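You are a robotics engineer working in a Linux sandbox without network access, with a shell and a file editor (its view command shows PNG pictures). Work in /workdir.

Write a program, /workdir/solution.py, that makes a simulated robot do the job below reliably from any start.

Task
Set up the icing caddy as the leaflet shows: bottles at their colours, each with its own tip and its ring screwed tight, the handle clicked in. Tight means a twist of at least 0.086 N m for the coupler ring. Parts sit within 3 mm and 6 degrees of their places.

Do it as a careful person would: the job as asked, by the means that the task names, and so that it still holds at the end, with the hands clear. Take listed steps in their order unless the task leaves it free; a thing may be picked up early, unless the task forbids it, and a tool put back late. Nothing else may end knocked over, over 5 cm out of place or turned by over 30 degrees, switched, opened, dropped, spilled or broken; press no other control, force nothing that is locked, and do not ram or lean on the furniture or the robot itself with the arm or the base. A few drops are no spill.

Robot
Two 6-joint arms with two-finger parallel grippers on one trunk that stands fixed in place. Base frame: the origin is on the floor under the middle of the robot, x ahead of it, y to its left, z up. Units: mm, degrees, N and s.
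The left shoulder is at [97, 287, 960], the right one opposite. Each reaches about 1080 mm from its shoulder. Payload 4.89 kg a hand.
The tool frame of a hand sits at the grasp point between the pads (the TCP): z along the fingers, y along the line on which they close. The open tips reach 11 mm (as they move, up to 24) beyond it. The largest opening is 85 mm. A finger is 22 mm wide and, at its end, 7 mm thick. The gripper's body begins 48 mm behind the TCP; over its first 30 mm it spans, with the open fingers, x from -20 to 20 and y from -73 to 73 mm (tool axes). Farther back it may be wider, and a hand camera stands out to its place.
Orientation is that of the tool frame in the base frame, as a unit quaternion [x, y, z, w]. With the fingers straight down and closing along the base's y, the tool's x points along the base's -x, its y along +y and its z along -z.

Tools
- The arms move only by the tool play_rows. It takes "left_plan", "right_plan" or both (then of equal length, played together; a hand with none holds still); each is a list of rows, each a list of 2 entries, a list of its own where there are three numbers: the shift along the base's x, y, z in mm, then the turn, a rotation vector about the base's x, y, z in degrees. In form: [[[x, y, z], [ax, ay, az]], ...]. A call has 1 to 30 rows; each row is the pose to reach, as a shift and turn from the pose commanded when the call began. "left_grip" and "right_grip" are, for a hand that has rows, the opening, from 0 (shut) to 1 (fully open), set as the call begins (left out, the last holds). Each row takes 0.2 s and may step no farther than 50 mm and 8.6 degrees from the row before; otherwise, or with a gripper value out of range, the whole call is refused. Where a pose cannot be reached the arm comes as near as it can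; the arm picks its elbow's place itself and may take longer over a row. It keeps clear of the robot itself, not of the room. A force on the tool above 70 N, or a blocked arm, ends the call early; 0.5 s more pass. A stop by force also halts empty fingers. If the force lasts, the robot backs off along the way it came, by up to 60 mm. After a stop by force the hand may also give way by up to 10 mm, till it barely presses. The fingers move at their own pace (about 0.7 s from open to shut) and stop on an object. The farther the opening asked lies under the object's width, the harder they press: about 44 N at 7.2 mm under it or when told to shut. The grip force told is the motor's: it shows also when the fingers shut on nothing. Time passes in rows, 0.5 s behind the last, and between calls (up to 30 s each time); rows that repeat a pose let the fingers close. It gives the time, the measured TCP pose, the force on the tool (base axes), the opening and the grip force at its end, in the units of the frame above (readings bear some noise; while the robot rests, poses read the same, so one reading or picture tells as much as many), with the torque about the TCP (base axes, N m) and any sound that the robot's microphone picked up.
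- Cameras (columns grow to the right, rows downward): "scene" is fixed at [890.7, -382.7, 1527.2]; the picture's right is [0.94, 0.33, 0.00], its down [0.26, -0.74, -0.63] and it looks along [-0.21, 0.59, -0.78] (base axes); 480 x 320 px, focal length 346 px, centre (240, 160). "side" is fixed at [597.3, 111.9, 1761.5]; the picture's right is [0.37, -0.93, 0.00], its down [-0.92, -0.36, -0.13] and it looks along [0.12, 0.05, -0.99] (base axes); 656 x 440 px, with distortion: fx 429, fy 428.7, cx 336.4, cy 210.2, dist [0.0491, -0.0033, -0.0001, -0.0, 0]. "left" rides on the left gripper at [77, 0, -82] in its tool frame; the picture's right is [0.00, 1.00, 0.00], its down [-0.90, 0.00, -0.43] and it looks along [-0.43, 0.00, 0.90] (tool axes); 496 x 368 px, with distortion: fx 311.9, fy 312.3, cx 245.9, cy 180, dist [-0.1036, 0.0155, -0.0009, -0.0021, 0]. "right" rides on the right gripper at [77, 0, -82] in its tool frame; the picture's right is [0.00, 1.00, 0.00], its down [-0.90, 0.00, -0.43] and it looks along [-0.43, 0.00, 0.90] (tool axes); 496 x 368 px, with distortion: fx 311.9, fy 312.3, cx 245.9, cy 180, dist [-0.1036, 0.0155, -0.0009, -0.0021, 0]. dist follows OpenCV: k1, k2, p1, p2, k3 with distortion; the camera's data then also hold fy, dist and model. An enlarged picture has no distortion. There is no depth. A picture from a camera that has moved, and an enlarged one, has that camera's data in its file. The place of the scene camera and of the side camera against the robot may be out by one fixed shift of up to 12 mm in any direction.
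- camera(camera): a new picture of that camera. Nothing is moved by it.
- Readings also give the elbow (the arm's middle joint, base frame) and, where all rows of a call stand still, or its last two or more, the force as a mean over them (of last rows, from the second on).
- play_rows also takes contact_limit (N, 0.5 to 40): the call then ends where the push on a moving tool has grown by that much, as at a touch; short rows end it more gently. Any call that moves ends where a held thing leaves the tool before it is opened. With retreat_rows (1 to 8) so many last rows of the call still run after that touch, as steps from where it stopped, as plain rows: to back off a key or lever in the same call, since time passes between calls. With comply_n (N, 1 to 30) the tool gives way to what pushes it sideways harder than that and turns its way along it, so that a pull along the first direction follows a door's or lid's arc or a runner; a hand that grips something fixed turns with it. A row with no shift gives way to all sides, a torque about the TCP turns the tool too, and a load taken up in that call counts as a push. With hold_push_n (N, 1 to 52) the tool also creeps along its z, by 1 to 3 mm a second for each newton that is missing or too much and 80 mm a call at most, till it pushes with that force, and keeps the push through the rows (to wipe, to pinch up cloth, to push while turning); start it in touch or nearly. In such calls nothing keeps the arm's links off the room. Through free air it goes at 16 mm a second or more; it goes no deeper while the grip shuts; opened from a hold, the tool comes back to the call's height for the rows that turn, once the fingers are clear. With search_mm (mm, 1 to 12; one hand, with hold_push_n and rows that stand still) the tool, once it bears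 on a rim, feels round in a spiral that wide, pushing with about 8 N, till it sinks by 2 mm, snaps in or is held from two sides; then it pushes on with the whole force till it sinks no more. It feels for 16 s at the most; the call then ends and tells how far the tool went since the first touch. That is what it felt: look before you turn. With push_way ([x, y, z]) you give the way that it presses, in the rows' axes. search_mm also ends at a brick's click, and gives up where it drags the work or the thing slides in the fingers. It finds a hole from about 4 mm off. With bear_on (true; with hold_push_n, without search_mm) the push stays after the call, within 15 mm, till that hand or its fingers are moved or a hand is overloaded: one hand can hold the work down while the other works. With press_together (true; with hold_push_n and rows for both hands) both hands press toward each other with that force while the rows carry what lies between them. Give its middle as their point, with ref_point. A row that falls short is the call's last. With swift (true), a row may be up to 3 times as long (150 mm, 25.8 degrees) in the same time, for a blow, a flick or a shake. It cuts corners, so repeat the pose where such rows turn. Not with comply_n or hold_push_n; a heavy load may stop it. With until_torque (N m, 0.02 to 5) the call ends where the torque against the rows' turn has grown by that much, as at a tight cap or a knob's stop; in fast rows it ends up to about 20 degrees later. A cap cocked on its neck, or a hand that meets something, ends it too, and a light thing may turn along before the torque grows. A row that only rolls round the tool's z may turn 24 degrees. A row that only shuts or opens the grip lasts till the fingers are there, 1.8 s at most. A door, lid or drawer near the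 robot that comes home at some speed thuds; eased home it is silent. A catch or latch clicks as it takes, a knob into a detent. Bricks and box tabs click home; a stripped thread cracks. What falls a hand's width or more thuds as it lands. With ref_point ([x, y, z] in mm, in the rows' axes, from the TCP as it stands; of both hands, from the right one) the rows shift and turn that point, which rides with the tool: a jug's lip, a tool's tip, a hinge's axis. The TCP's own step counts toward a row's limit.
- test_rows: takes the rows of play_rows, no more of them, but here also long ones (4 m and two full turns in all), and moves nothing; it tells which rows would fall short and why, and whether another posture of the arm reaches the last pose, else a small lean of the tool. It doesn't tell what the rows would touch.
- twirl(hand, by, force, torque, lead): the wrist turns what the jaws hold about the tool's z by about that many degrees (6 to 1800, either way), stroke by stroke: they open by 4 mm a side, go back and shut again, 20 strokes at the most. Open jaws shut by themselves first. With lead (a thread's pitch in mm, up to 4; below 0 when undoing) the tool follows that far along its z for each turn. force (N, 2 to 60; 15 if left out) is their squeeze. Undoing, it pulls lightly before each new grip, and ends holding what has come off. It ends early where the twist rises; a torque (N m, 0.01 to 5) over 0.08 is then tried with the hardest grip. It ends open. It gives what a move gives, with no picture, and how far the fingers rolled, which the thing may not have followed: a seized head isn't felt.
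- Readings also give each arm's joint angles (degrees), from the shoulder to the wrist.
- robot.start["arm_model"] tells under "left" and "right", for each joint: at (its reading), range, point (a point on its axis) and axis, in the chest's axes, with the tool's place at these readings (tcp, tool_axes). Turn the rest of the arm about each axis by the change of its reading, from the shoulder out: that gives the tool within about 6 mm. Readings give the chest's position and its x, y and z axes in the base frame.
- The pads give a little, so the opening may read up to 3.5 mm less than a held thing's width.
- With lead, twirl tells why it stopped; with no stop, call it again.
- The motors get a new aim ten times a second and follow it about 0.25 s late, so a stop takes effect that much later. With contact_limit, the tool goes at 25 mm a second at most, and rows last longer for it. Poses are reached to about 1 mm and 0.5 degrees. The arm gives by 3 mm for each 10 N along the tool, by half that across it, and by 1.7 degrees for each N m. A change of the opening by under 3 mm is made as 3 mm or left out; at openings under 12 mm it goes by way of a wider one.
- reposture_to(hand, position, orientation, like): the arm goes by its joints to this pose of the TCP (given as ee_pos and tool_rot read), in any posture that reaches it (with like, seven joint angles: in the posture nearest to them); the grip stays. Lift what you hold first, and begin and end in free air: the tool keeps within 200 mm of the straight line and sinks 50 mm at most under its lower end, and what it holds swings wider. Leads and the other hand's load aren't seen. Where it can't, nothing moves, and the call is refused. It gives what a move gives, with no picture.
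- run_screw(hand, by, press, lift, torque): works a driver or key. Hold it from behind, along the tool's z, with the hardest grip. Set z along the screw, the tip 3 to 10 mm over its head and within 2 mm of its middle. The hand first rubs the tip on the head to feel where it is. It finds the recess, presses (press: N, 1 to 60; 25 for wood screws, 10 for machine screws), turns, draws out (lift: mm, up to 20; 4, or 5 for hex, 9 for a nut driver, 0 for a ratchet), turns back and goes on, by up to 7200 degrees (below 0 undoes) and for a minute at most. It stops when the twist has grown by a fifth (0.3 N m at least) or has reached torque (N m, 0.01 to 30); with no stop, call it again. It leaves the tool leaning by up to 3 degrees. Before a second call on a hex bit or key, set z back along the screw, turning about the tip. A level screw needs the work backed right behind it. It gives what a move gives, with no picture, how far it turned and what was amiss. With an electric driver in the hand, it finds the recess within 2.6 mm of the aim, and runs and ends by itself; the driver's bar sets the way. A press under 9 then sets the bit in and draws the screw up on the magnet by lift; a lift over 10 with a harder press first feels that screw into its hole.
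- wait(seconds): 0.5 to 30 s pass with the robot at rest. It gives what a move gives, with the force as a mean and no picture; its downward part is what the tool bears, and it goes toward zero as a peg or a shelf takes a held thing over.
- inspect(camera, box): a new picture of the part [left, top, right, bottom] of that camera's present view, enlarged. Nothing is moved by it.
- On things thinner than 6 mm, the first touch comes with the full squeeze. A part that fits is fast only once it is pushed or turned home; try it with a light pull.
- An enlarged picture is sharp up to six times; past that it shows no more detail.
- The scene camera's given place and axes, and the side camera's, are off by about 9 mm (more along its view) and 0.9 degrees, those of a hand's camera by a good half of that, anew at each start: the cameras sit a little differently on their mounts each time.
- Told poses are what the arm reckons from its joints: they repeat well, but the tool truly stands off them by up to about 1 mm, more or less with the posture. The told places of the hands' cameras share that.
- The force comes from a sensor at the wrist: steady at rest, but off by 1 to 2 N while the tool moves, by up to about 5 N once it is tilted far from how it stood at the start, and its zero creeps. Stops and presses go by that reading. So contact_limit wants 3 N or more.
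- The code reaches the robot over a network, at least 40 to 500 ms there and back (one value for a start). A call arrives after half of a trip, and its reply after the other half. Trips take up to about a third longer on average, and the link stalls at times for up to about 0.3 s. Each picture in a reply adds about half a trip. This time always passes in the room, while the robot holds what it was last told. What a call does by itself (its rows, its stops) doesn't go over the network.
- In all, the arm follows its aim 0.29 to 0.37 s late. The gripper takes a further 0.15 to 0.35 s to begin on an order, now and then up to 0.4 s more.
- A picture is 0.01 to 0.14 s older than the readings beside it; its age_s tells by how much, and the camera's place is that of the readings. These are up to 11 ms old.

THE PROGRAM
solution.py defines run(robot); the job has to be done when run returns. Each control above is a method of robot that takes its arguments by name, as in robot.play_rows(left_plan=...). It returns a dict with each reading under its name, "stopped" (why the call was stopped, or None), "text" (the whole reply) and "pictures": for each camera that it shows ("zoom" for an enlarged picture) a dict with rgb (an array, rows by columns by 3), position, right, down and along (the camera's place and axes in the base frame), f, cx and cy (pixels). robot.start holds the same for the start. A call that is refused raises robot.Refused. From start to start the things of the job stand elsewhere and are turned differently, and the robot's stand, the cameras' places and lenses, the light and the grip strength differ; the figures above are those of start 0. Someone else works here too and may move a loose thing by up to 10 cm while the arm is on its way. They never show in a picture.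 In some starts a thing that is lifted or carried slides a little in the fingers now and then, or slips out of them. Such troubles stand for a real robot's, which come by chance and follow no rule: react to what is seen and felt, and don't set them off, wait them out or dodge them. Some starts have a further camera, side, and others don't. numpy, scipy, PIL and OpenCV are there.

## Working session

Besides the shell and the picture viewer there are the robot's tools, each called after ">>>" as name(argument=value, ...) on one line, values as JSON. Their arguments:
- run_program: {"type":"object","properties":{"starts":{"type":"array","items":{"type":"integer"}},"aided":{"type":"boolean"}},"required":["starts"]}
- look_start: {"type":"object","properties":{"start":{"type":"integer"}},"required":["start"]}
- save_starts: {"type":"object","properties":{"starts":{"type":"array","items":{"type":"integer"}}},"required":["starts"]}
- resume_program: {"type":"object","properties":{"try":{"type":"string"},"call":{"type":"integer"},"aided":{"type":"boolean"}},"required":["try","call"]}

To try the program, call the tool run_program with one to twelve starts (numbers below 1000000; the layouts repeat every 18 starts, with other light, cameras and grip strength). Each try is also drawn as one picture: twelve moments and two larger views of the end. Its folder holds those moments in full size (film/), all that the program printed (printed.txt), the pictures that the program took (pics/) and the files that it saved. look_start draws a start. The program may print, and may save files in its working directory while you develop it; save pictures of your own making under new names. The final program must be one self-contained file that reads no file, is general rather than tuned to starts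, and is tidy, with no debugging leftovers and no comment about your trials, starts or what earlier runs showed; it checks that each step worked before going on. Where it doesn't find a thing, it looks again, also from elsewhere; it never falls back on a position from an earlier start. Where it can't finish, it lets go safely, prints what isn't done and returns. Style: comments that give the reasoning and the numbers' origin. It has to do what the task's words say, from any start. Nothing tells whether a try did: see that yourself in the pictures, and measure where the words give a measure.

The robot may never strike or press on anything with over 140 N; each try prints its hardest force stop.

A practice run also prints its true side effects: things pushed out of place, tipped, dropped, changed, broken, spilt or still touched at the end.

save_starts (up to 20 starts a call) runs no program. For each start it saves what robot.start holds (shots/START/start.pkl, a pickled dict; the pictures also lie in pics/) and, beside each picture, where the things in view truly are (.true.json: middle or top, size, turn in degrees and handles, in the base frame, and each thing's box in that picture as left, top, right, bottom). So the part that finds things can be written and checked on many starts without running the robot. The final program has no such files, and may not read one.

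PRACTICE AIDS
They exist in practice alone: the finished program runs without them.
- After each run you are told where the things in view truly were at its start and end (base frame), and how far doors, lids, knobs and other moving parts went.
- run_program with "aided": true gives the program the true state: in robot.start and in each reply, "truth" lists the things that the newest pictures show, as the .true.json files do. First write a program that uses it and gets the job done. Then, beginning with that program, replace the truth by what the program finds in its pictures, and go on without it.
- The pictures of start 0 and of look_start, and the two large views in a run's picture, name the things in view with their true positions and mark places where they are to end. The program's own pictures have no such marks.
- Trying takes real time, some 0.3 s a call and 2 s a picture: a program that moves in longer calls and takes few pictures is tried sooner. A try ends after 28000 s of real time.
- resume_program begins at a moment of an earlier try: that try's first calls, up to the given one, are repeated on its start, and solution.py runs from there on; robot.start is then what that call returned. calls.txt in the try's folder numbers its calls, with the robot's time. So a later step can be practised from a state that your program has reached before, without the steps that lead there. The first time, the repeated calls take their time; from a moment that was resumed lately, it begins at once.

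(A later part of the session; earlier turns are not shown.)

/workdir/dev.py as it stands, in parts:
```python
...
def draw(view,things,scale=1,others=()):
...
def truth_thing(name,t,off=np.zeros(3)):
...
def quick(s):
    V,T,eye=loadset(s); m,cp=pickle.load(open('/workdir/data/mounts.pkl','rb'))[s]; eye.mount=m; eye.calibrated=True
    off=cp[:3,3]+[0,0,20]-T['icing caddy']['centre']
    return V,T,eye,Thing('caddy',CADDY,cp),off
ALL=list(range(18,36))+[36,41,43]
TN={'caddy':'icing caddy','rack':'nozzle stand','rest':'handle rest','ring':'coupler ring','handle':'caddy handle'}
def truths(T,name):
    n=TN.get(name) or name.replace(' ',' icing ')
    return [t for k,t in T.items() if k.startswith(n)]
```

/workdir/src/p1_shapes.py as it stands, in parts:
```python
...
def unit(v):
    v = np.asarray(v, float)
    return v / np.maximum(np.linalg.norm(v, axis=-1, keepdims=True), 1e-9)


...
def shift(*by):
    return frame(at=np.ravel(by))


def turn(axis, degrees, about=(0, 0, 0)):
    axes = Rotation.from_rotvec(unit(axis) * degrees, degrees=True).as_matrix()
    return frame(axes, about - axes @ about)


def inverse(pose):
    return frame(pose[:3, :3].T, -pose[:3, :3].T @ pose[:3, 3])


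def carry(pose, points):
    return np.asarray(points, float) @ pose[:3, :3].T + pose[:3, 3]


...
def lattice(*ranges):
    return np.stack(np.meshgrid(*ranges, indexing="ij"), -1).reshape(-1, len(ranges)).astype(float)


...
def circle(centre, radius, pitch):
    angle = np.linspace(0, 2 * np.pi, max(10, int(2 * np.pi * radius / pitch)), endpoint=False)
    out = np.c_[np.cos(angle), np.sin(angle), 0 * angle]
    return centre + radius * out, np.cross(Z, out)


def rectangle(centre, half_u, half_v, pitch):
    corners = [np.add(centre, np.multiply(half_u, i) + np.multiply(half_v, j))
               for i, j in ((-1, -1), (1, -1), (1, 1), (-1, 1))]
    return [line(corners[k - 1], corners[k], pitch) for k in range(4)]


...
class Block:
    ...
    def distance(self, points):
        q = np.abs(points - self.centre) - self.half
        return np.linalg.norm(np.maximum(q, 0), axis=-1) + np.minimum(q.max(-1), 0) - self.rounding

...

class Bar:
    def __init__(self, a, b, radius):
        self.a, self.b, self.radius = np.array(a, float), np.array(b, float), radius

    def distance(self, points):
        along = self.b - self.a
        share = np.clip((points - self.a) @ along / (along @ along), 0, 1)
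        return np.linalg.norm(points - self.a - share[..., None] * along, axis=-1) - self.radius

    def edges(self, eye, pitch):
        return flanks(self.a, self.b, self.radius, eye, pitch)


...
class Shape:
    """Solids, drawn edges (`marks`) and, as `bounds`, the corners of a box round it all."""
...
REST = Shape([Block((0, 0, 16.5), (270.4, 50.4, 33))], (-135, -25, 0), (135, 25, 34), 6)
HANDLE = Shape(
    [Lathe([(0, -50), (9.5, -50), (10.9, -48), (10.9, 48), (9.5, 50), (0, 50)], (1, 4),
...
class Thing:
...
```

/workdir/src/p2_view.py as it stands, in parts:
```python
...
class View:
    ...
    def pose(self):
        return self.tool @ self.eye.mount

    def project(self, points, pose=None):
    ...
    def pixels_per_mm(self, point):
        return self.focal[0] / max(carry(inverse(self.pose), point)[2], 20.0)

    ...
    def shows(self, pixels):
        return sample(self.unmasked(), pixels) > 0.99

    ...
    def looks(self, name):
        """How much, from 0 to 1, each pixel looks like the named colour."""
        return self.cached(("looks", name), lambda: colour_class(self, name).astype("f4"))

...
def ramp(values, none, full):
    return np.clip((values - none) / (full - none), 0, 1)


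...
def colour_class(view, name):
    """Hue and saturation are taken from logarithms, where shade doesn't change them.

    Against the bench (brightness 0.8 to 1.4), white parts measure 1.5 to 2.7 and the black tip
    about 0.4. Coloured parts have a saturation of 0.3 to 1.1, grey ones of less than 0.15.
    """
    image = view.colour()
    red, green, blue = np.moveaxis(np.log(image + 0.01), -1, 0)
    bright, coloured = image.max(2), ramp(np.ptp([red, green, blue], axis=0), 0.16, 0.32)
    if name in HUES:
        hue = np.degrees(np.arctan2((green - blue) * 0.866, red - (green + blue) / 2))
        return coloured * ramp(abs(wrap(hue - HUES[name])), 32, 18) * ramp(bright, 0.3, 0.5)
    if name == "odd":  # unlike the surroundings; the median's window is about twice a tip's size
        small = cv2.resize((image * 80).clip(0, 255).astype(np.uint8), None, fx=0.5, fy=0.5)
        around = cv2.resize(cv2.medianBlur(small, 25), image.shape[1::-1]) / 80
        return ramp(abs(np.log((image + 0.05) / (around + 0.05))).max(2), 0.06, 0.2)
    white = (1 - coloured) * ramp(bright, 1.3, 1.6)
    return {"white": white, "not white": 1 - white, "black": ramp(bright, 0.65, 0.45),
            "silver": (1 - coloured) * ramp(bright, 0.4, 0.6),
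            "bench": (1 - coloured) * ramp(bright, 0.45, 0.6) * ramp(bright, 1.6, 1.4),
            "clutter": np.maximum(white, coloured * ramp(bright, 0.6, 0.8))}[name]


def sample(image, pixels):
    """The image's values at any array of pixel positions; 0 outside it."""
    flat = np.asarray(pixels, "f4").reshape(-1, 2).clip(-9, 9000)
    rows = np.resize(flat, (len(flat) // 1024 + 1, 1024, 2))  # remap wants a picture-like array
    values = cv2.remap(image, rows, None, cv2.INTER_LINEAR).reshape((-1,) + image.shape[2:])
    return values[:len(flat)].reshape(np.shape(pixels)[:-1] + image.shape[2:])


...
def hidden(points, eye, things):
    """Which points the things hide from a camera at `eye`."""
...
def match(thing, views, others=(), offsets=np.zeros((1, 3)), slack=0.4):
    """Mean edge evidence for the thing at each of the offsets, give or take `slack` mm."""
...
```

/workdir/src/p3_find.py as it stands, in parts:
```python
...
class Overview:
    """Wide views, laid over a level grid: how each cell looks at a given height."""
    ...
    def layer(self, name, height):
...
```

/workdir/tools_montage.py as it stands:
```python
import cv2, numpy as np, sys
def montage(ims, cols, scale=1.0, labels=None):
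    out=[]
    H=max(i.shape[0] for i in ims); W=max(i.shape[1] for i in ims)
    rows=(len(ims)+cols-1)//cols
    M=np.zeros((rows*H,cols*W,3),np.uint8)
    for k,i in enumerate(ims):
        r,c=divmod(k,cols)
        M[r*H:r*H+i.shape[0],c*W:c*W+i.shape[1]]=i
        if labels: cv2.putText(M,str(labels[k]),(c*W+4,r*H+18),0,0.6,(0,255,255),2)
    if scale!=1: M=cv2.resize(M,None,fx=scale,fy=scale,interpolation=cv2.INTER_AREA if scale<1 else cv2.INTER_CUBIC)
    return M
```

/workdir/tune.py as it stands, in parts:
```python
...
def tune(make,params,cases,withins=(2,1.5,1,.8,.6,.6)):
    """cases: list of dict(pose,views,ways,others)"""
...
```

View /workdir/v/a.png

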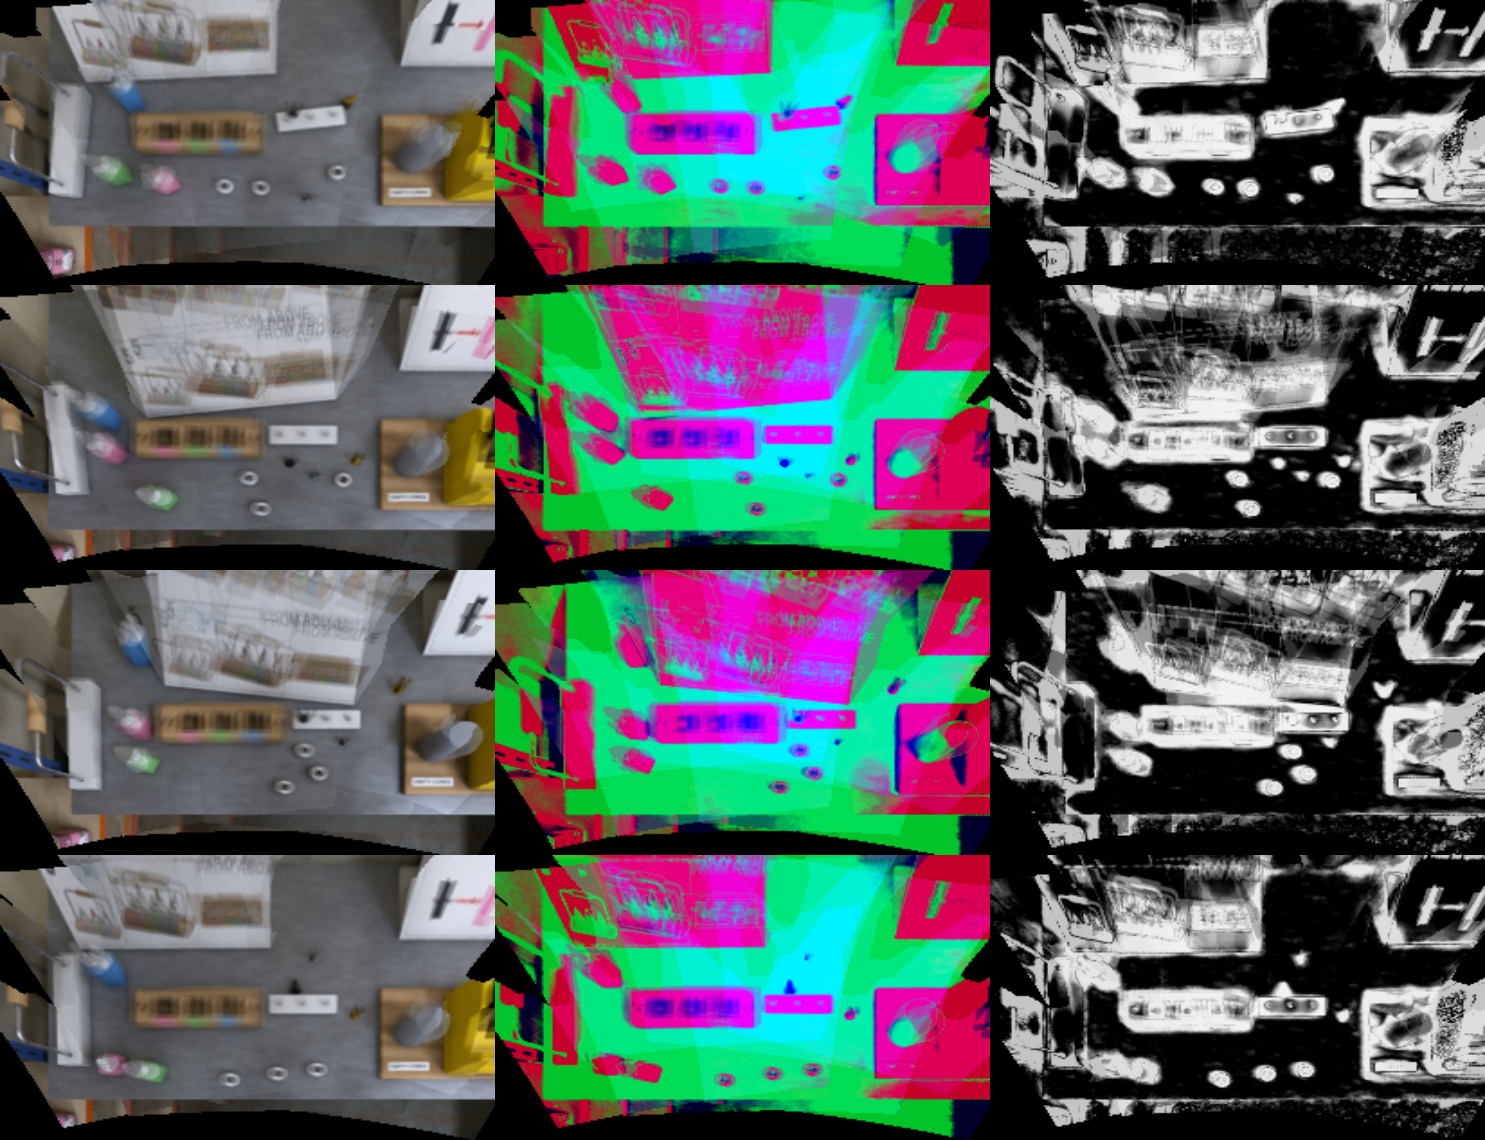

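```bash
cd /workdir && cat > t_tune4.py <<'E'
from tune import *
def leaf(w=420,l=328,slope=54,z0=0):
    P=turn(X,slope); P[:3,3]=(0,0,z0)
    m=[(carry(P,p),t@P[:3,:3].T) for p,t in rectangle((0,l/2,0),w/2*X,l/2*Y,10.1)]
    return Shape([],(-210,0,0),(210,193,265),10,m)
Shape.distance=lambda self,points,exact_within=25,old=Shape.distance: old(self,points,exact_within) if self.solids else np.full(points.shape[:-1],99.)
C=[]
for s in ALL[:18]:
    V,T,eye,cad,off=quick(s); t=T['leaflet']; c=np.array(t['centre'])+off; c[2]=cad.pose[2,3]
    allt=[x for x in (truth_thing(k,t,off) for k,t in T.items()) if x]
    C.append(dict(pose=shift(c)@turn(Z,t['yaw'])@shift(0,-96.5,0),views=[v for v in V if v.tag in('survey','calib')],ways=SWIVEL,others=allt,p0=shift(c)@turn(Z,t['yaw'])))
p=tune(leaf,dict(w=420,l=328,slope=54,z0=0),C,(8,6,4,3,2,1.5,1))
print([np.round((inverse(c['p0'])@c['pose'])[:2,3],0) for c in C])
c=C[5]
cv2.imwrite('v/a.png',montage([draw(v,[Thing('l',leaf(**p),c['pose'])]) for v in c['views'][1:3]+c['views'][6:10]],3))
E
python t_tune4.py
```

```text
w=421.00(±0.06) l=328.00(±0.64) slope=60.19(±0.05) z0=4.10(±0.06)
[array([  0., -96.]), array([  0., -96.]), array([  0., -96.]), array([ -1., -97.]), array([  1., -96.]), array([ -0., -96.]), array([ -1., -96.]), array([  0., -96.]), array([ -0., -96.]), array([ -0., -97.]), array([ -1., -96.]), array([ -1., -97.]), array([ -1., -97.]), array([  0., -96.]), array([ -1., -96.]), array([ -0., -96.]), array([ -1., -96.]), array([  0., -96.])]
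```

View /workdir/v/a.png

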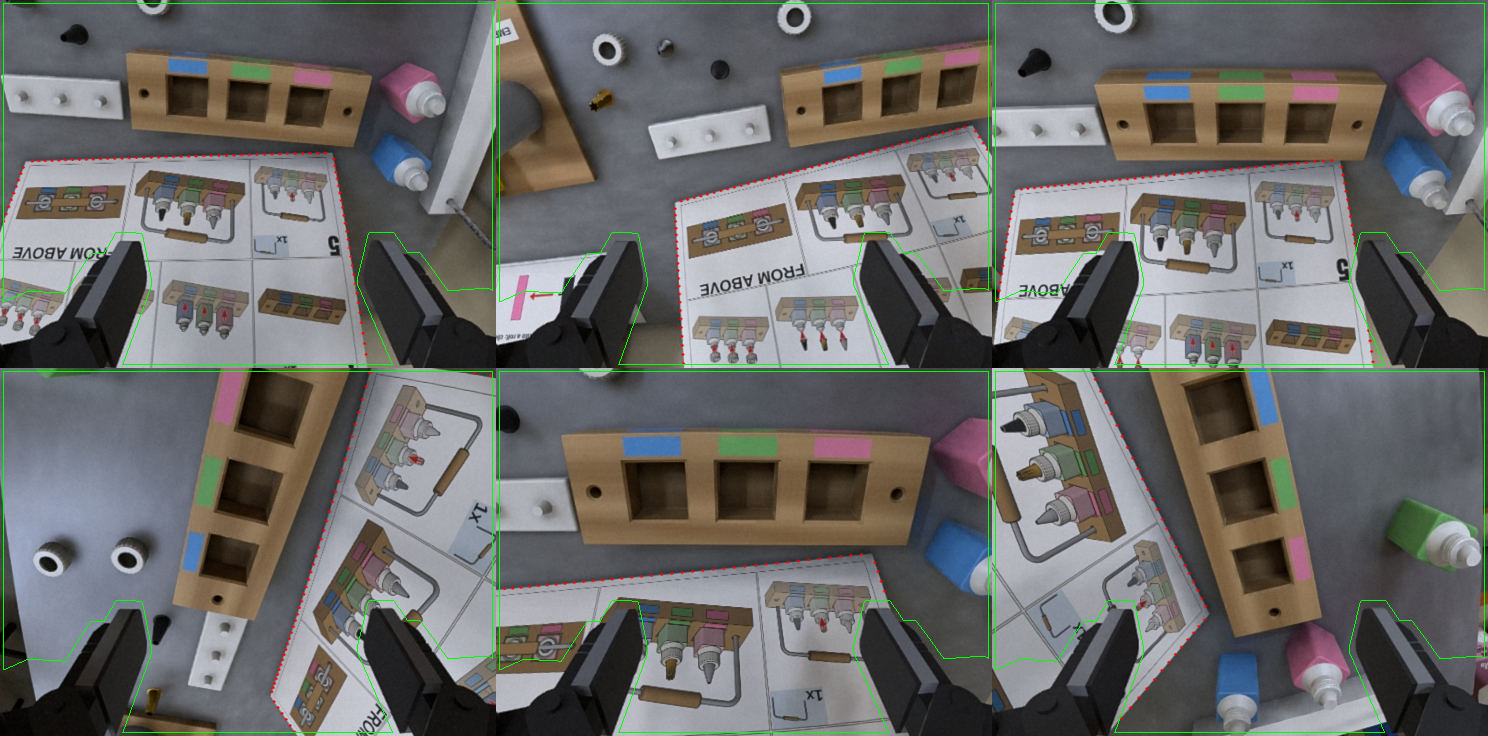

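```bash
cd /workdir && python - <<'E'
s=open('src/p1_shapes.py').read()
s=s.replace('''class Bar:''','''class Sheet(Block):
    """A block of which only the upper face is real; the depth stands for whatever props it up."""

    def edges(self, eye, pitch):
        return rectangle(self.centre + self.half * Z, self.half * X, self.half * Y, pitch)


class Bar:''')
s=s.replace('''HANDLE = Shape(''','''LEAFLET = Shape([Sheet((0, 0, -20), (421, 300, 40))], (-210, -150, -40), (210, 150, 0), 10)
LEAFLET_STANCE = shift(0, 0, 4) @ turn(X, 60.2) @ shift(0, 150, 0)  # it leans back from its lower edge
HANDLE = Shape(''')
open('src/p1_shapes.py','w').write(s)
s=open('src/p2_view.py').read()
a=s.index('    if name == "odd"'); b=s.index('    white = (1')
s=s[:a]+'''    if name == "spot":  # darker or lighter than all round, and no wider than a tip in a survey view
        grey, disc = np.log(image.mean(2) + 0.05), cv2.getStructuringElement(cv2.MORPH_ELLIPSE, (31, 31))
        return ramp(np.maximum(*[cv2.morphologyEx(grey, hat, disc)
                                 for hat in (cv2.MORPH_TOPHAT, cv2.MORPH_BLACKHAT)]), 0.1, 0.5)
'''+s[b:]
open('src/p2_view.py','w').write(s)
E
cat > t_show.py <<'E'
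from dev import *
ims=[]
for s in (20,23,28,35,18,31):
    V,T,eye,cad,off=quick(s)
    ov=Overview([v for v in V if v.tag=='survey'],(600,-250),(1100,350)); z=cad.pose[2,3]
    im=(np.dstack([ov.layer('spot',z+12)]*3)*255).astype(np.uint8); im=cv2.resize(im,None,fx=3,fy=3)
    for t in truths(T,'silver tip'): cv2.circle(im,(int((t['centre'][1]+250)*.75),int((t['centre'][0]-600)*.75)),16,(0,0,255),1)
    ims.append(im[::-1,::-1])
cv2.imwrite('v/a.png',montage(ims,3))
E
python t_show.py
```

```text
(no output)
```

View /workdir/v/a.png

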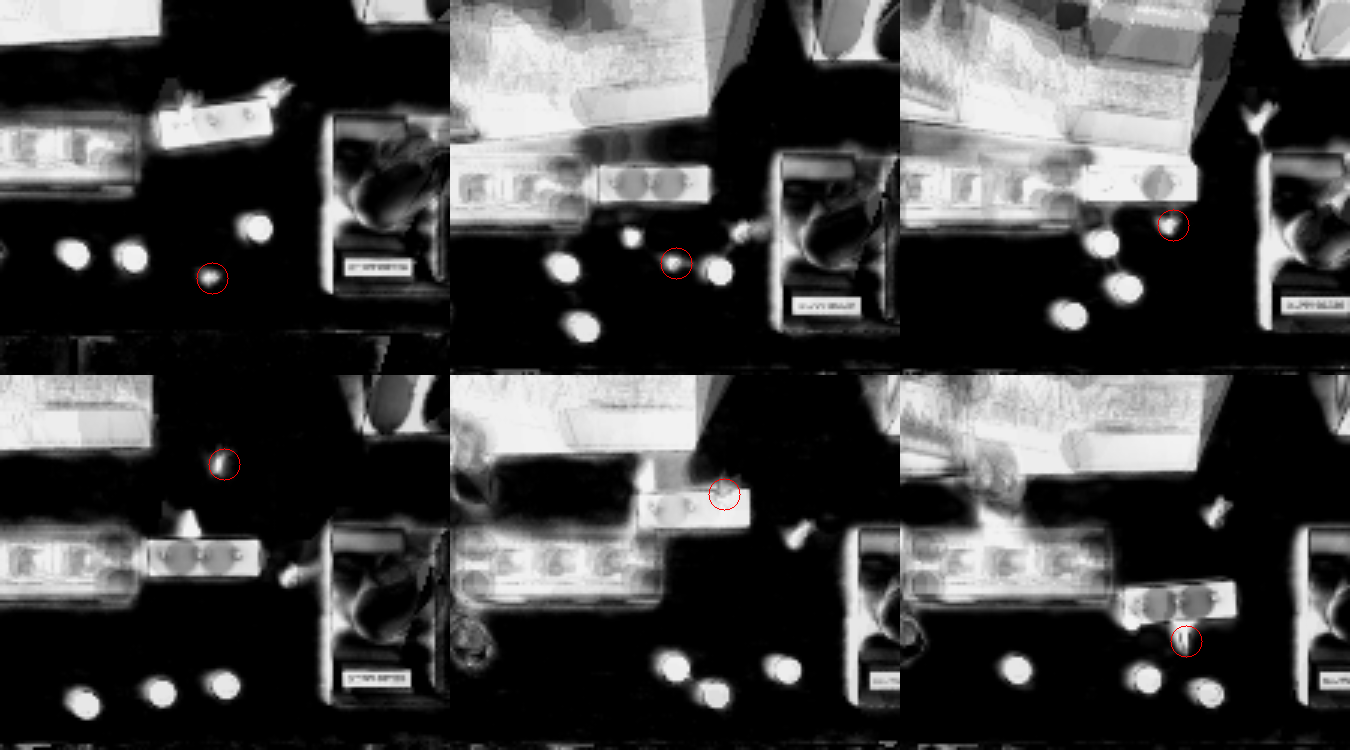

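```bash
cd /workdir && cat > src/p3_find.py <<'E'
# ---------------------------------------------------------------------------------------------
# Finding things: a rough search by colour over the whole bench, then a check by their edges
# ---------------------------------------------------------------------------------------------

def headings(pose, step, period=360):
    return [turn(Z, angle) @ pose for angle in np.arange(0, period, step)]


def tipped(shape, tilt, lowest):
    """The shape tipped over about its y, its middle over the origin and `lowest` on the ground."""
    pose = turn(Y, tilt) @ shift(-shape.box.centre)
    return shift(0, 0, -carry(pose, lowest)[2]) @ pose


def outline(half_x, half_y, z):
    return np.vstack([points for points, _ in rectangle(z * Z, half_x * X, half_y * Y, 25)])


class Kind:
    """A kind of thing: its shape, the poses it rests in, and the colours at some of its points."""

    def __init__(self, name, shape, stances, spots):
        self.name, self.shape, self.stances, self.spots = name, shape, stances, spots


def bottle_kind(colour):
    return Kind(colour + " bottle", BOTTLE,
                headings(np.eye(4), 15, 90) + headings(tipped(BOTTLE, 90, (20.6, 0, 30)), 15),
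                [(colour, lattice((-17, 17), (-17, 17), (8, 32, 56))), ("white", [(0, 0, 76), (0, 0, 88)])])


def tip_kind(finish):
    shape = TIPS[finish]
    flange, waist, nose = shape.solids[0].profile[[2, 4, 5]]
    # A fallen tip lies on its flange and on its nose, or on its waist if that touches first.
    slope = min((flange[0] - r) / (z - flange[1]) for r, z in (waist, nose))
    lying = tipped(shape, 90 + np.degrees(np.arctan(slope)), (flange[0], 0, flange[1]))
    inside = lattice((-4, 4), (-4, 4), (4, 12, 20))
    return Kind(finish + " tip", shape, [np.eye(4)] + headings(lying, 15), [("spot", inside), (finish, inside)])


KINDS = {kind.name: kind for kind in [
    Kind("caddy", CADDY, headings(np.eye(4), 4),
         [(colour, lattice((x - 12, x, x + 12), (LABEL_Y,), (CADDY_TOP,))) for colour, x in POCKET_X.items()]
         + [("wood", lattice((-122, -100, 100, 122), (-32, 32), (CADDY_TOP,)))]),
    Kind("leaflet", LEAFLET, headings(LEAFLET_STANCE, 3),
         [("white", np.r_[lattice(range(-200, 201, 50), (-143,), (0,)), lattice((-203, 203), (-110, -70), (0,))]),
          ("not white", lattice(range(-200, 201, 50), (-162,), (8,))),
          ("not white", lattice((-228, 228), (-140, -110), (0,))),
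          ("wood", lattice((-160, -130, 0, 140), (-85,), (0,)))][:3]),
    Kind("rest", REST, headings(np.eye(4), 3, 180),
         [("white", outline(128, 18, 33)), ("not white", outline(150, 46, 33))]),
    Kind("rack", RACK, headings(np.eye(4), 5, 180),
         [("white", outline(68, 17, RACK_TOP)), ("not white", outline(84, 33, RACK_TOP))]),
    *map(bottle_kind, POCKET_X),
    Kind("ring", RING, [np.eye(4)],
         [("white", circle(17 * Z, 13, 8)[0]), ("not white", circle(8 * Z, 28, 12)[0]), ("spot", [12 * Z])]),
    *map(tip_kind, ("black", "gold", "silver"))]}


def colour_agreement(kind, thing, views, others):
    """The product, over the kind's colours, of how well the thing's points show them."""
    score = 1.0
    for name, points in kind.spots:
        points, total, count = carry(thing.pose, points), 0.0, 1e-6
        for view in views:
            pixels = view.project(points)
            shown = view.shows(pixels) & ~hidden(points, view.pose[:3, 3], others)
            total, count = total + sample(view.looks(name), pixels[shown]).sum(), count + shown.sum()
        score *= total / count
    return score


class Overview:
    """Wide views, laid over a level grid: how each cell looks at a given height."""
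    CELL = 4.0

    def __init__(self, views, low, high):
        self.views, self.low = views, np.array(low, float)
        self.cells = np.stack(np.meshgrid(*[np.arange(a, b, self.CELL) for a, b in zip(low, high)],
                                          indexing="ij"), -1)
        self.pixels, self.layers = {}, {}

    def points(self, height):
        return np.dstack([self.cells, np.full(self.cells.shape[:2], height)])

    def layer(self, name, height):
        level = int(round(height / self.CELL))
        if level not in self.pixels:
            pixels = [view.project(self.points(level * self.CELL)).astype("f4") for view in self.views]
            self.pixels[level] = [(p, view.shows(p)) for p, view in zip(pixels, self.views)]
        if (name, level) not in self.layers:
            seen = self.pixels[level]
            total = sum(sample(view.looks(name), p) * shown for view, (p, shown) in zip(self.views, seen))
            # The 0.3 makes several views that agree count for more than a single one.
            self.layers[name, level] = (total / (sum(shown for _, shown in seen) + 0.3)).astype("f4")
        return self.layers[name, level]

    def colour_score(self, kind, stance):
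        """For each cell, how well the colours agree with the kind resting there in that stance."""
        score = 1.0
        for name, points in kind.spots:
            score = score * sum(np.roll(self.layer(name, z), (-round(x / self.CELL), -round(y / self.CELL)), (0, 1))
                                for x, y, z in carry(stance, points)) / len(points)
        return score

    def candidates(self, kind, level, allowed=True):
        """Places where the kind may rest at that level, best first: (colour score, likely poses)."""
        stances = [shift(0, 0, level) @ stance for stance in kind.stances]
        scores = np.array([self.colour_score(kind, stance) for stance in stances])
        best = scores.max(0) * allowed
        peaks = np.argwhere((best == ndimage.maximum_filter(best, 5)) & (best > 0.05))
        return [(best[i, j], [shift(*self.cells[i, j], 0) @ stances[k]
                              for k in np.flatnonzero(scores[:, i, j] > 0.6 * best[i, j])])
                for i, j in sorted(peaks, key=lambda peak: -best[tuple(peak)])]


def nearest_views(views, point, count=5):
    showing = [view for view in views if view.shows(view.project(point))]
    return sorted(showing, key=lambda view: -view.pixels_per_mm(point))[:count]


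def settle(kind, poses, views, others):
    """The kind's best edge fit near the given resting poses, and its score."""
    things = [Thing(kind.name, kind.shape, pose) for pose in poses]
    views = nearest_views(views, things[0].middle) if kind.shape.box.half.max() < 80 else views
    if not views:
        return 0.0, things[0]
    offsets = lattice(np.arange(-10, 10.1, 2), np.arange(-10, 10.1, 2), (0,))
    scores = np.array([match(thing, views, others, offsets, slack=1.2) for thing in things])
    k, n = np.unravel_index(scores.argmax(), scores.shape)
    thing = fit(things[k].at(shift(offsets[n]) @ things[k].pose), views, SWIVEL, others,
                reach=2 + 0.04 * kind.shape.box.half.max())
    return match(thing, views, others)[0], thing
E
cat > t_find.py <<'E'
from dev import *
TN['leaflet']='leaflet'
for s in [int(a) for a in sys.argv[1:]] or ALL[:18]:
    V,T,eye,cad,off=quick(s); t0=time.time(); F=[v for v in V if v.tag=='calib']
    views=[v for v in V if v.tag=='survey']+[F[1],F[3]]
    ov=Overview(views,(550,-300),(1250,700)); out=[]; known=[]; z=cad.pose[2,3]
    for name,kind in KINDS.items():
        tr=truths(T,name); levels=[(z,True)]
        free=np.all([t.distance(ov.points(z+6),10)>(5 if t.name!='rack' else -1) for t in known],0) if known else True
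        C=ov.candidates(kind,z,free)
        if 'tip' in name:
            rack=[t for t in known if t.name=='rack'][0]
            C=C[:10]+ov.candidates(kind,z+10,rack.distance(ov.points(z+5),10)<1)[:4]
        else: C=C[:3+2*len(tr)]
        R=[(*settle(kind,p,views,known),c) for c,p in C if c>0.25*C[0][0]]
        R=[(e,t,colour_agreement(kind,t,views,known)) for e,t,c in R]
        R.sort(key=lambda r:-r[0]*r[2]**.5)
        pos=lambda t: t.middle if name!='leaflet' else carry(t.pose,(0,-150,0))+96*unit(np.r_[t.pose[:2,1],0])
        d=[min(np.linalg.norm((pos(t)-off)[:2]-np.array(x['centre'][:2])) for x in tr) for e,t,c in R]
        good=[]
        for i,x in enumerate(d):
            if x<3 and all(np.linalg.norm(R[i][1].middle-R[j][1].middle)>10 for j in good): good.append(i)
        bad=[i for i,x in enumerate(d) if x>=3]
        known+=[R[i][1] for i in good]
        f=lambda i:f'{R[i][0]*100:.0f},{R[i][2]*100:.0f}'
        out.append(f"{name[:3]}:"+(f(good[-1]) if len(good)==len(tr) else 'MISS')+('/'+f(bad[0]) if bad else '')+('!' if bad and good and bad[0]<good[-1] else ''))
    print(s,' '.join(out),round(time.time()-t0,1),flush=True)
E
(python t_find.py 18 19 20 21 22 23 24 25 26 > v/o1.txt 2>&1 &  python t_find.py 27 28 29 30 31 32 33 34 35 > v/o2.txt 2>&1; wait); cat v/o1.txt v/o2.txt
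```

```text
18 cad:61,100 lea:72,78/50,46 res:67,92/49,77 rac:56,93/39,74 pin:57,79/9,4 gre:51,74/5,0 blu:50,85/18,28 rin:57,78/12,89 bla:53,95/43,96 gol:57,90/22,95 sil:MISS/25,97 18.6
19 cad:63,100 lea:76,83/46,40 res:62,89/48,79 rac:62,85/45,67 pin:47,77/4,19 gre:55,85/10,20 blu:52,82/14,38 rin:57,54/12,52 bla:61,99/33,73 gol:51,79/34,100 sil:MISS/25,96 16.7
20 cad:61,100 lea:73,80/49,58 res:65,91/51,91 rac:57,89/37,72 pin:55,71/23,38 gre:49,79/5,11 blu:48,90/29,32 rin:58,92/13,59 bla:MISS/38,44 gol:41,71/19,99 sil:MISS/33,87 18.4
21 cad:59,100 lea:79,96/49,54 res:61,80/48,73 rac:55,88/41,70 pin:54,80/17,60 gre:50,70 blu:46,73/20,69 rin:57,87/11,82 bla:61,77/29,72 gol:51,90/20,91 sil:MISS/33,82 15.7
22 cad:60,100 lea:81,92/50,38 res:62,91/50,86 rac:61,92/42,68 pin:47,63/12,0 gre:49,65/4,4 blu:49,88/21,22 rin:60,83/15,34 bla:57,94/43,88 gol:51,82/35,87 sil:44,87/23,89 16.1
23 cad:61,100 lea:82,79/58,41 res:54,85/45,82 rac:63,100/43,76 pin:48,81/15,47 gre:52,63/5,1 blu:48,75/9,65 rin:63,85/14,52 bla:61,98/28,89 gol:48,85/24,47 sil:MISS/28,94 15.6
24 cad:62,100 lea:81,70/52,32 res:60,90/43,78 rac:60,88/42,66 pin:54,80/21,49 gre:53,67/7,14 blu:53,82/7,0 rin:59,78/11,52 bla:56,96/34,81 gol:47,62/36,37 sil:38,93/24,95 16.3
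25 cad:58,100 lea:75,90/46,35 res:64,91/51,85 rac:58,97/39,66 pin:51,79/8,26 gre:51,78/7,5 blu:51,85/15,55 rin:61,75/22,81 bla:63,94/23,96 gol:51,88/21,87 sil:MISS/30,97 16.9
26 cad:60,100 lea:80,86/46,53 res:65,85/53,81 rac:62,97/50,70 pin:55,75 gre:51,61/5,10 blu:52,82/13,15 rin:57,79/13,65 bla:63,98/41,93 gol:52,90/34,33 sil:MISS/38,99 16.0
27 cad:61,100 lea:81,95/57,36 res:60,87/50,75 rac:58,85/39,66 pin:55,78/2,0 gre:51,74 blu:49,83/11,0 rin:58,85/13,66 bla:65,81/38,94 gol:51,63/26,58 sil:MISS/30,100 15.3
28 cad:62,100 lea:81,69/45,40 res:63,82/46,74 rac:60,85/43,70 pin:49,82/13,24 gre:54,79/21,40 blu:48,81/20,68 rin:60,84/13,53 bla:61,83/31,75 gol:49,77/36,37 sil:MISS/43,86 17.6
29 cad:61,100 lea:77,77/50,49 res:63,80/48,71 rac:62,88/55,80 pin:51,78/10,0 gre:51,66/11,20 blu:49,79/12,41 rin:56,80/14,62 bla:62,95/38,91 gol:52,82/24,97 sil:MISS/37,98 17.0
30 cad:60,100 lea:66,64/30,37 res:66,92/50,78 rac:56,93/39,85 pin:53,78/8,18 gre:54,79 blu:47,82/19,45 rin:59,74/14,86 bla:MISS/22,96! gol:53,88/17,100 sil:MISS/28,55 16.1
31 cad:61,100 lea:73,76/47,38 res:67,90/57,82 rac:56,88/41,69 pin:49,81/2,10 gre:53,76/3,10 blu:48,77/19,46 rin:59,73/13,58 bla:53,87/39,94 gol:50,84/24,70 sil:MISS/25,85 15.5
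32 cad:62,100 lea:79,85/52,49 res:68,88/55,84 rac:61,98/41,71 pin:53,74/-0,0 gre:52,69 blu:50,77/4,0 rin:59,74/13,67 bla:61,98/43,87 gol:47,93/33,100 sil:MISS/27,89 14.8
33 cad:61,100 lea:77,85/53,38 res:64,96/48,83 rac:62,89/42,73 pin:53,81/16,61 gre:50,55/2,4 blu:49,77/14,49 rin:60,81/15,54 bla:65,82/26,76 gol:45,90/24,92 sil:MISS/33,98 16.0
34 cad:62,100 lea:80,89/43,46 res:63,90/18,89 rac:62,100/33,66 pin:56,81/19,56 gre:52,62/6,11 blu:47,76/4,19 rin:58,96/13,63 bla:60,97/37,39 gol:52,90/22,97 sil:MISS/32,72 17.3
35 cad:59,100 lea:76,79/47,55 res:57,80/51,81 rac:63,95/43,72 pin:43,77/18,40 gre:51,64 blu:46,66/7,6 rin:60,86/11,57 bla:50,97/31,59 gol:51,88/22,97 sil:MISS/40,85 14.8
```

```bash
cd /workdir && cat > t_find2.py <<'E'
from dev import *
ims=[]
for s in ALL[:18]:
    V,T,eye,cad,off=quick(s); F=[v for v in V if v.tag=='calib']
    views=[v for v in V if v.tag=='survey']+[F[1],F[3]]
    ov=Overview(views,(550,-300),(1250,700)); z=cad.pose[2,3]
    known=[x for x in (truth_thing(k,t,off) for k,t in T.items() if 'tip' not in k) if x]
    t=T['leaflet']; c=np.array(t['centre'])+off; c[2]=z; known.append(Thing('leaflet',LEAFLET,shift(c)@turn(Z,t['yaw'])@shift(0,-96.5,0)@LEAFLET_STANCE))
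    free=np.all([t.distance(ov.points(z+6),10)>(5 if t.name!='nozzle stand' else -1) for t in known],0)
    out=[]
    for name in ('silver tip','black tip'):
        kind=KINDS[name]; tr=truths(T,name)[0]; c=np.array(tr['centre'])+off
        lv=z+(10 if tr['centre'][2]>762 else 0)
        C=ov.candidates(kind,lv,free if lv==z else ~free)
        d=[np.abs(carry(p[0],(0,0,17))-c)[:2].max() for _,p in C]; k=int(np.argmin(d))
        poses=[shift(c[0],c[1],lv)@st for st in kind.stances]
        e,t=settle(kind,poses,views,known); e0,_=settle(kind,poses[:1],views,known)
        out.append(f"{name[:3]} {tr['centre']} tilt {tr['tilt']} rank {k} d {d[k]:.0f} c {C[k][0]:.2f}/{C[0][0]:.2f} edge {e:.2f} stand {e0:.2f} err {np.linalg.norm(t.middle-c):.1f}")
        if name=='silver tip':
            for v in nearest_views(views,c,2):
                u=v.project(c).astype(int); im=cv2.copyMakeBorder(draw(v,[],1),30,30,30,30,0)[u[1]:u[1]+60,u[0]:u[0]+60]; ims.append(cv2.resize(im,None,fx=2.5,fy=2.5,interpolation=cv2.INTER_CUBIC))
    print(s,' | '.join(out))
cv2.imwrite('v/a.png',montage(ims,10))
E
python t_find2.py
```

```text
18 sil [941.0, -16.0, 767.0] tilt 0 rank 9 d 39 c 0.91/0.93 edge 0.26 stand 0.26 err 0.1 | bla [971.0, 83.0, 747.0] tilt 102 rank 0 d 9 c 0.92/0.92 edge 0.53 stand 0.29 err 2.8
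19 sil [973.0, 75.0, 757.0] tilt 0 rank 113 d 5 c 0.53/0.89 edge 0.36 stand 0.36 err 0.5 | bla [925.0, 161.0, 757.0] tilt 0 rank 0 d 7 c 0.91/0.91 edge 0.61 stand 0.61 err 0.7
20 sil [728.0, 66.0, 757.0] tilt 0 rank 239 d 2 c 0.61/0.87 edge 0.32 stand 0.32 err 0.7 | bla [945.0, 100.0, 767.0] tilt 0 rank 0 d 1 c 0.78/0.78 edge 0.52 stand 0.52 err 0.7
21 sil [987.0, -42.0, 767.0] tilt 0 rank 14 d 17 c 0.87/0.92 edge 0.34 stand 0.34 err 1.2 | bla [983.0, 8.0, 767.0] tilt 0 rank 0 d 3 c 0.78/0.78 edge 0.61 stand 0.61 err 0.9
22 sil [844.0, 25.0, 767.0] tilt 0 rank 3 d 7 c 0.86/0.91 edge 0.44 stand 0.44 err 0.6 | bla [908.0, 180.0, 757.0] tilt 0 rank 0 d 1 c 0.88/0.88 edge 0.57 stand 0.57 err 0.2
23 sil [749.0, 48.0, 757.0] tilt 0 rank 88 d 2 c 0.57/0.88 edge 0.38 stand 0.38 err 1.0 | bla [783.0, 103.0, 757.0] tilt 0 rank 0 d 0 c 0.90/0.90 edge 0.61 stand 0.61 err 0.3
24 sil [856.0, 25.0, 767.0] tilt 0 rank 3 d 10 c 0.90/0.92 edge 0.38 stand 0.38 err 0.5 | bla [759.0, 173.0, 757.0] tilt 0 rank 0 d 7 c 0.84/0.84 edge 0.58 stand 0.58 err 0.4
25 sil [957.0, -34.0, 767.0] tilt 0 rank 23 d 19 c 0.87/0.92 edge 0.36 stand 0.36 err 1.0 | bla [866.0, -2.0, 757.0] tilt 0 rank 0 d 6 c 0.86/0.86 edge 0.63 stand 0.63 err 1.1
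26 sil [912.0, 55.0, 757.0] tilt 0 rank 214 d 13 c 0.52/0.90 edge 0.29 stand 0.29 err 0.3 | bla [800.0, 23.0, 757.0] tilt 0 rank 0 d 3 c 0.88/0.88 edge 0.63 stand 0.63 err 0.4
27 sil [729.0, 119.0, 757.0] tilt 0 rank 107 d 5 c 0.55/0.89 edge 0.43 stand 0.43 err 0.7 | bla [901.0, 23.0, 767.0] tilt 0 rank 0 d 3 c 0.79/0.79 edge 0.65 stand 0.65 err 0.3
28 sil [799.0, -15.0, 757.0] tilt 0 rank 72 d 11 c 0.56/0.92 edge 0.32 stand 0.32 err 0.8 | bla [856.0, 75.0, 767.0] tilt 0 rank 0 d 2 c 0.83/0.83 edge 0.61 stand 0.61 err 0.4
29 sil [803.0, 31.0, 757.0] tilt 0 rank 83 d 6 c 0.55/0.89 edge 0.33 stand 0.33 err 0.6 | bla [928.0, 80.0, 757.0] tilt 0 rank 0 d 6 c 0.90/0.90 edge 0.62 stand 0.62 err 0.7
30 sil [800.0, -28.0, 757.0] tilt 0 rank 88 d 6 c 0.59/0.85 edge 0.34 stand 0.34 err 0.5 | bla [954.0, 146.0, 767.0] tilt 0 rank 0 d 2 c 0.88/0.88 edge 0.49 stand 0.49 err 0.6
31 sil [744.0, -32.0, 747.0] tilt 105 rank 13 d 22 c 0.82/0.89 edge 0.34 stand 0.13 err 15.7 | bla [770.0, 39.0, 767.0] tilt 0 rank 0 d 2 c 0.84/0.84 edge 0.53 stand 0.53 err 0.4
32 sil [757.0, -77.0, 757.0] tilt 0 rank 209 d 5 c 0.56/0.88 edge 0.34 stand 0.34 err 0.9 | bla [914.0, 92.0, 757.0] tilt 0 rank 0 d 0 c 0.90/0.90 edge 0.61 stand 0.61 err 0.7
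33 sil [937.0, 223.0, 757.0] tilt 0 rank 188 d 5 c 0.46/0.89 edge 0.28 stand 0.28 err 0.7 | bla [856.0, 125.0, 767.0] tilt 0 rank 0 d 2 c 0.78/0.78 edge 0.65 stand 0.65 err 0.3
34 sil [846.0, 19.0, 757.0] tilt 0 rank 255 d 4 c 0.63/0.88 edge 0.30 stand 0.30 err 0.9 | bla [756.0, 112.0, 757.0] tilt 0 rank 0 d 2 c 0.85/0.85 edge 0.60 stand 0.60 err 0.5
35 sil [980.0, 50.0, 757.0] tilt 0 rank 118 d 5 c 0.57/0.87 edge 0.30 stand 0.30 err 1.2 | bla [903.0, 91.0, 747.0] tilt 102 rank 0 d 6 c 0.89/0.89 edge 0.50 stand 0.11 err 2.3
```

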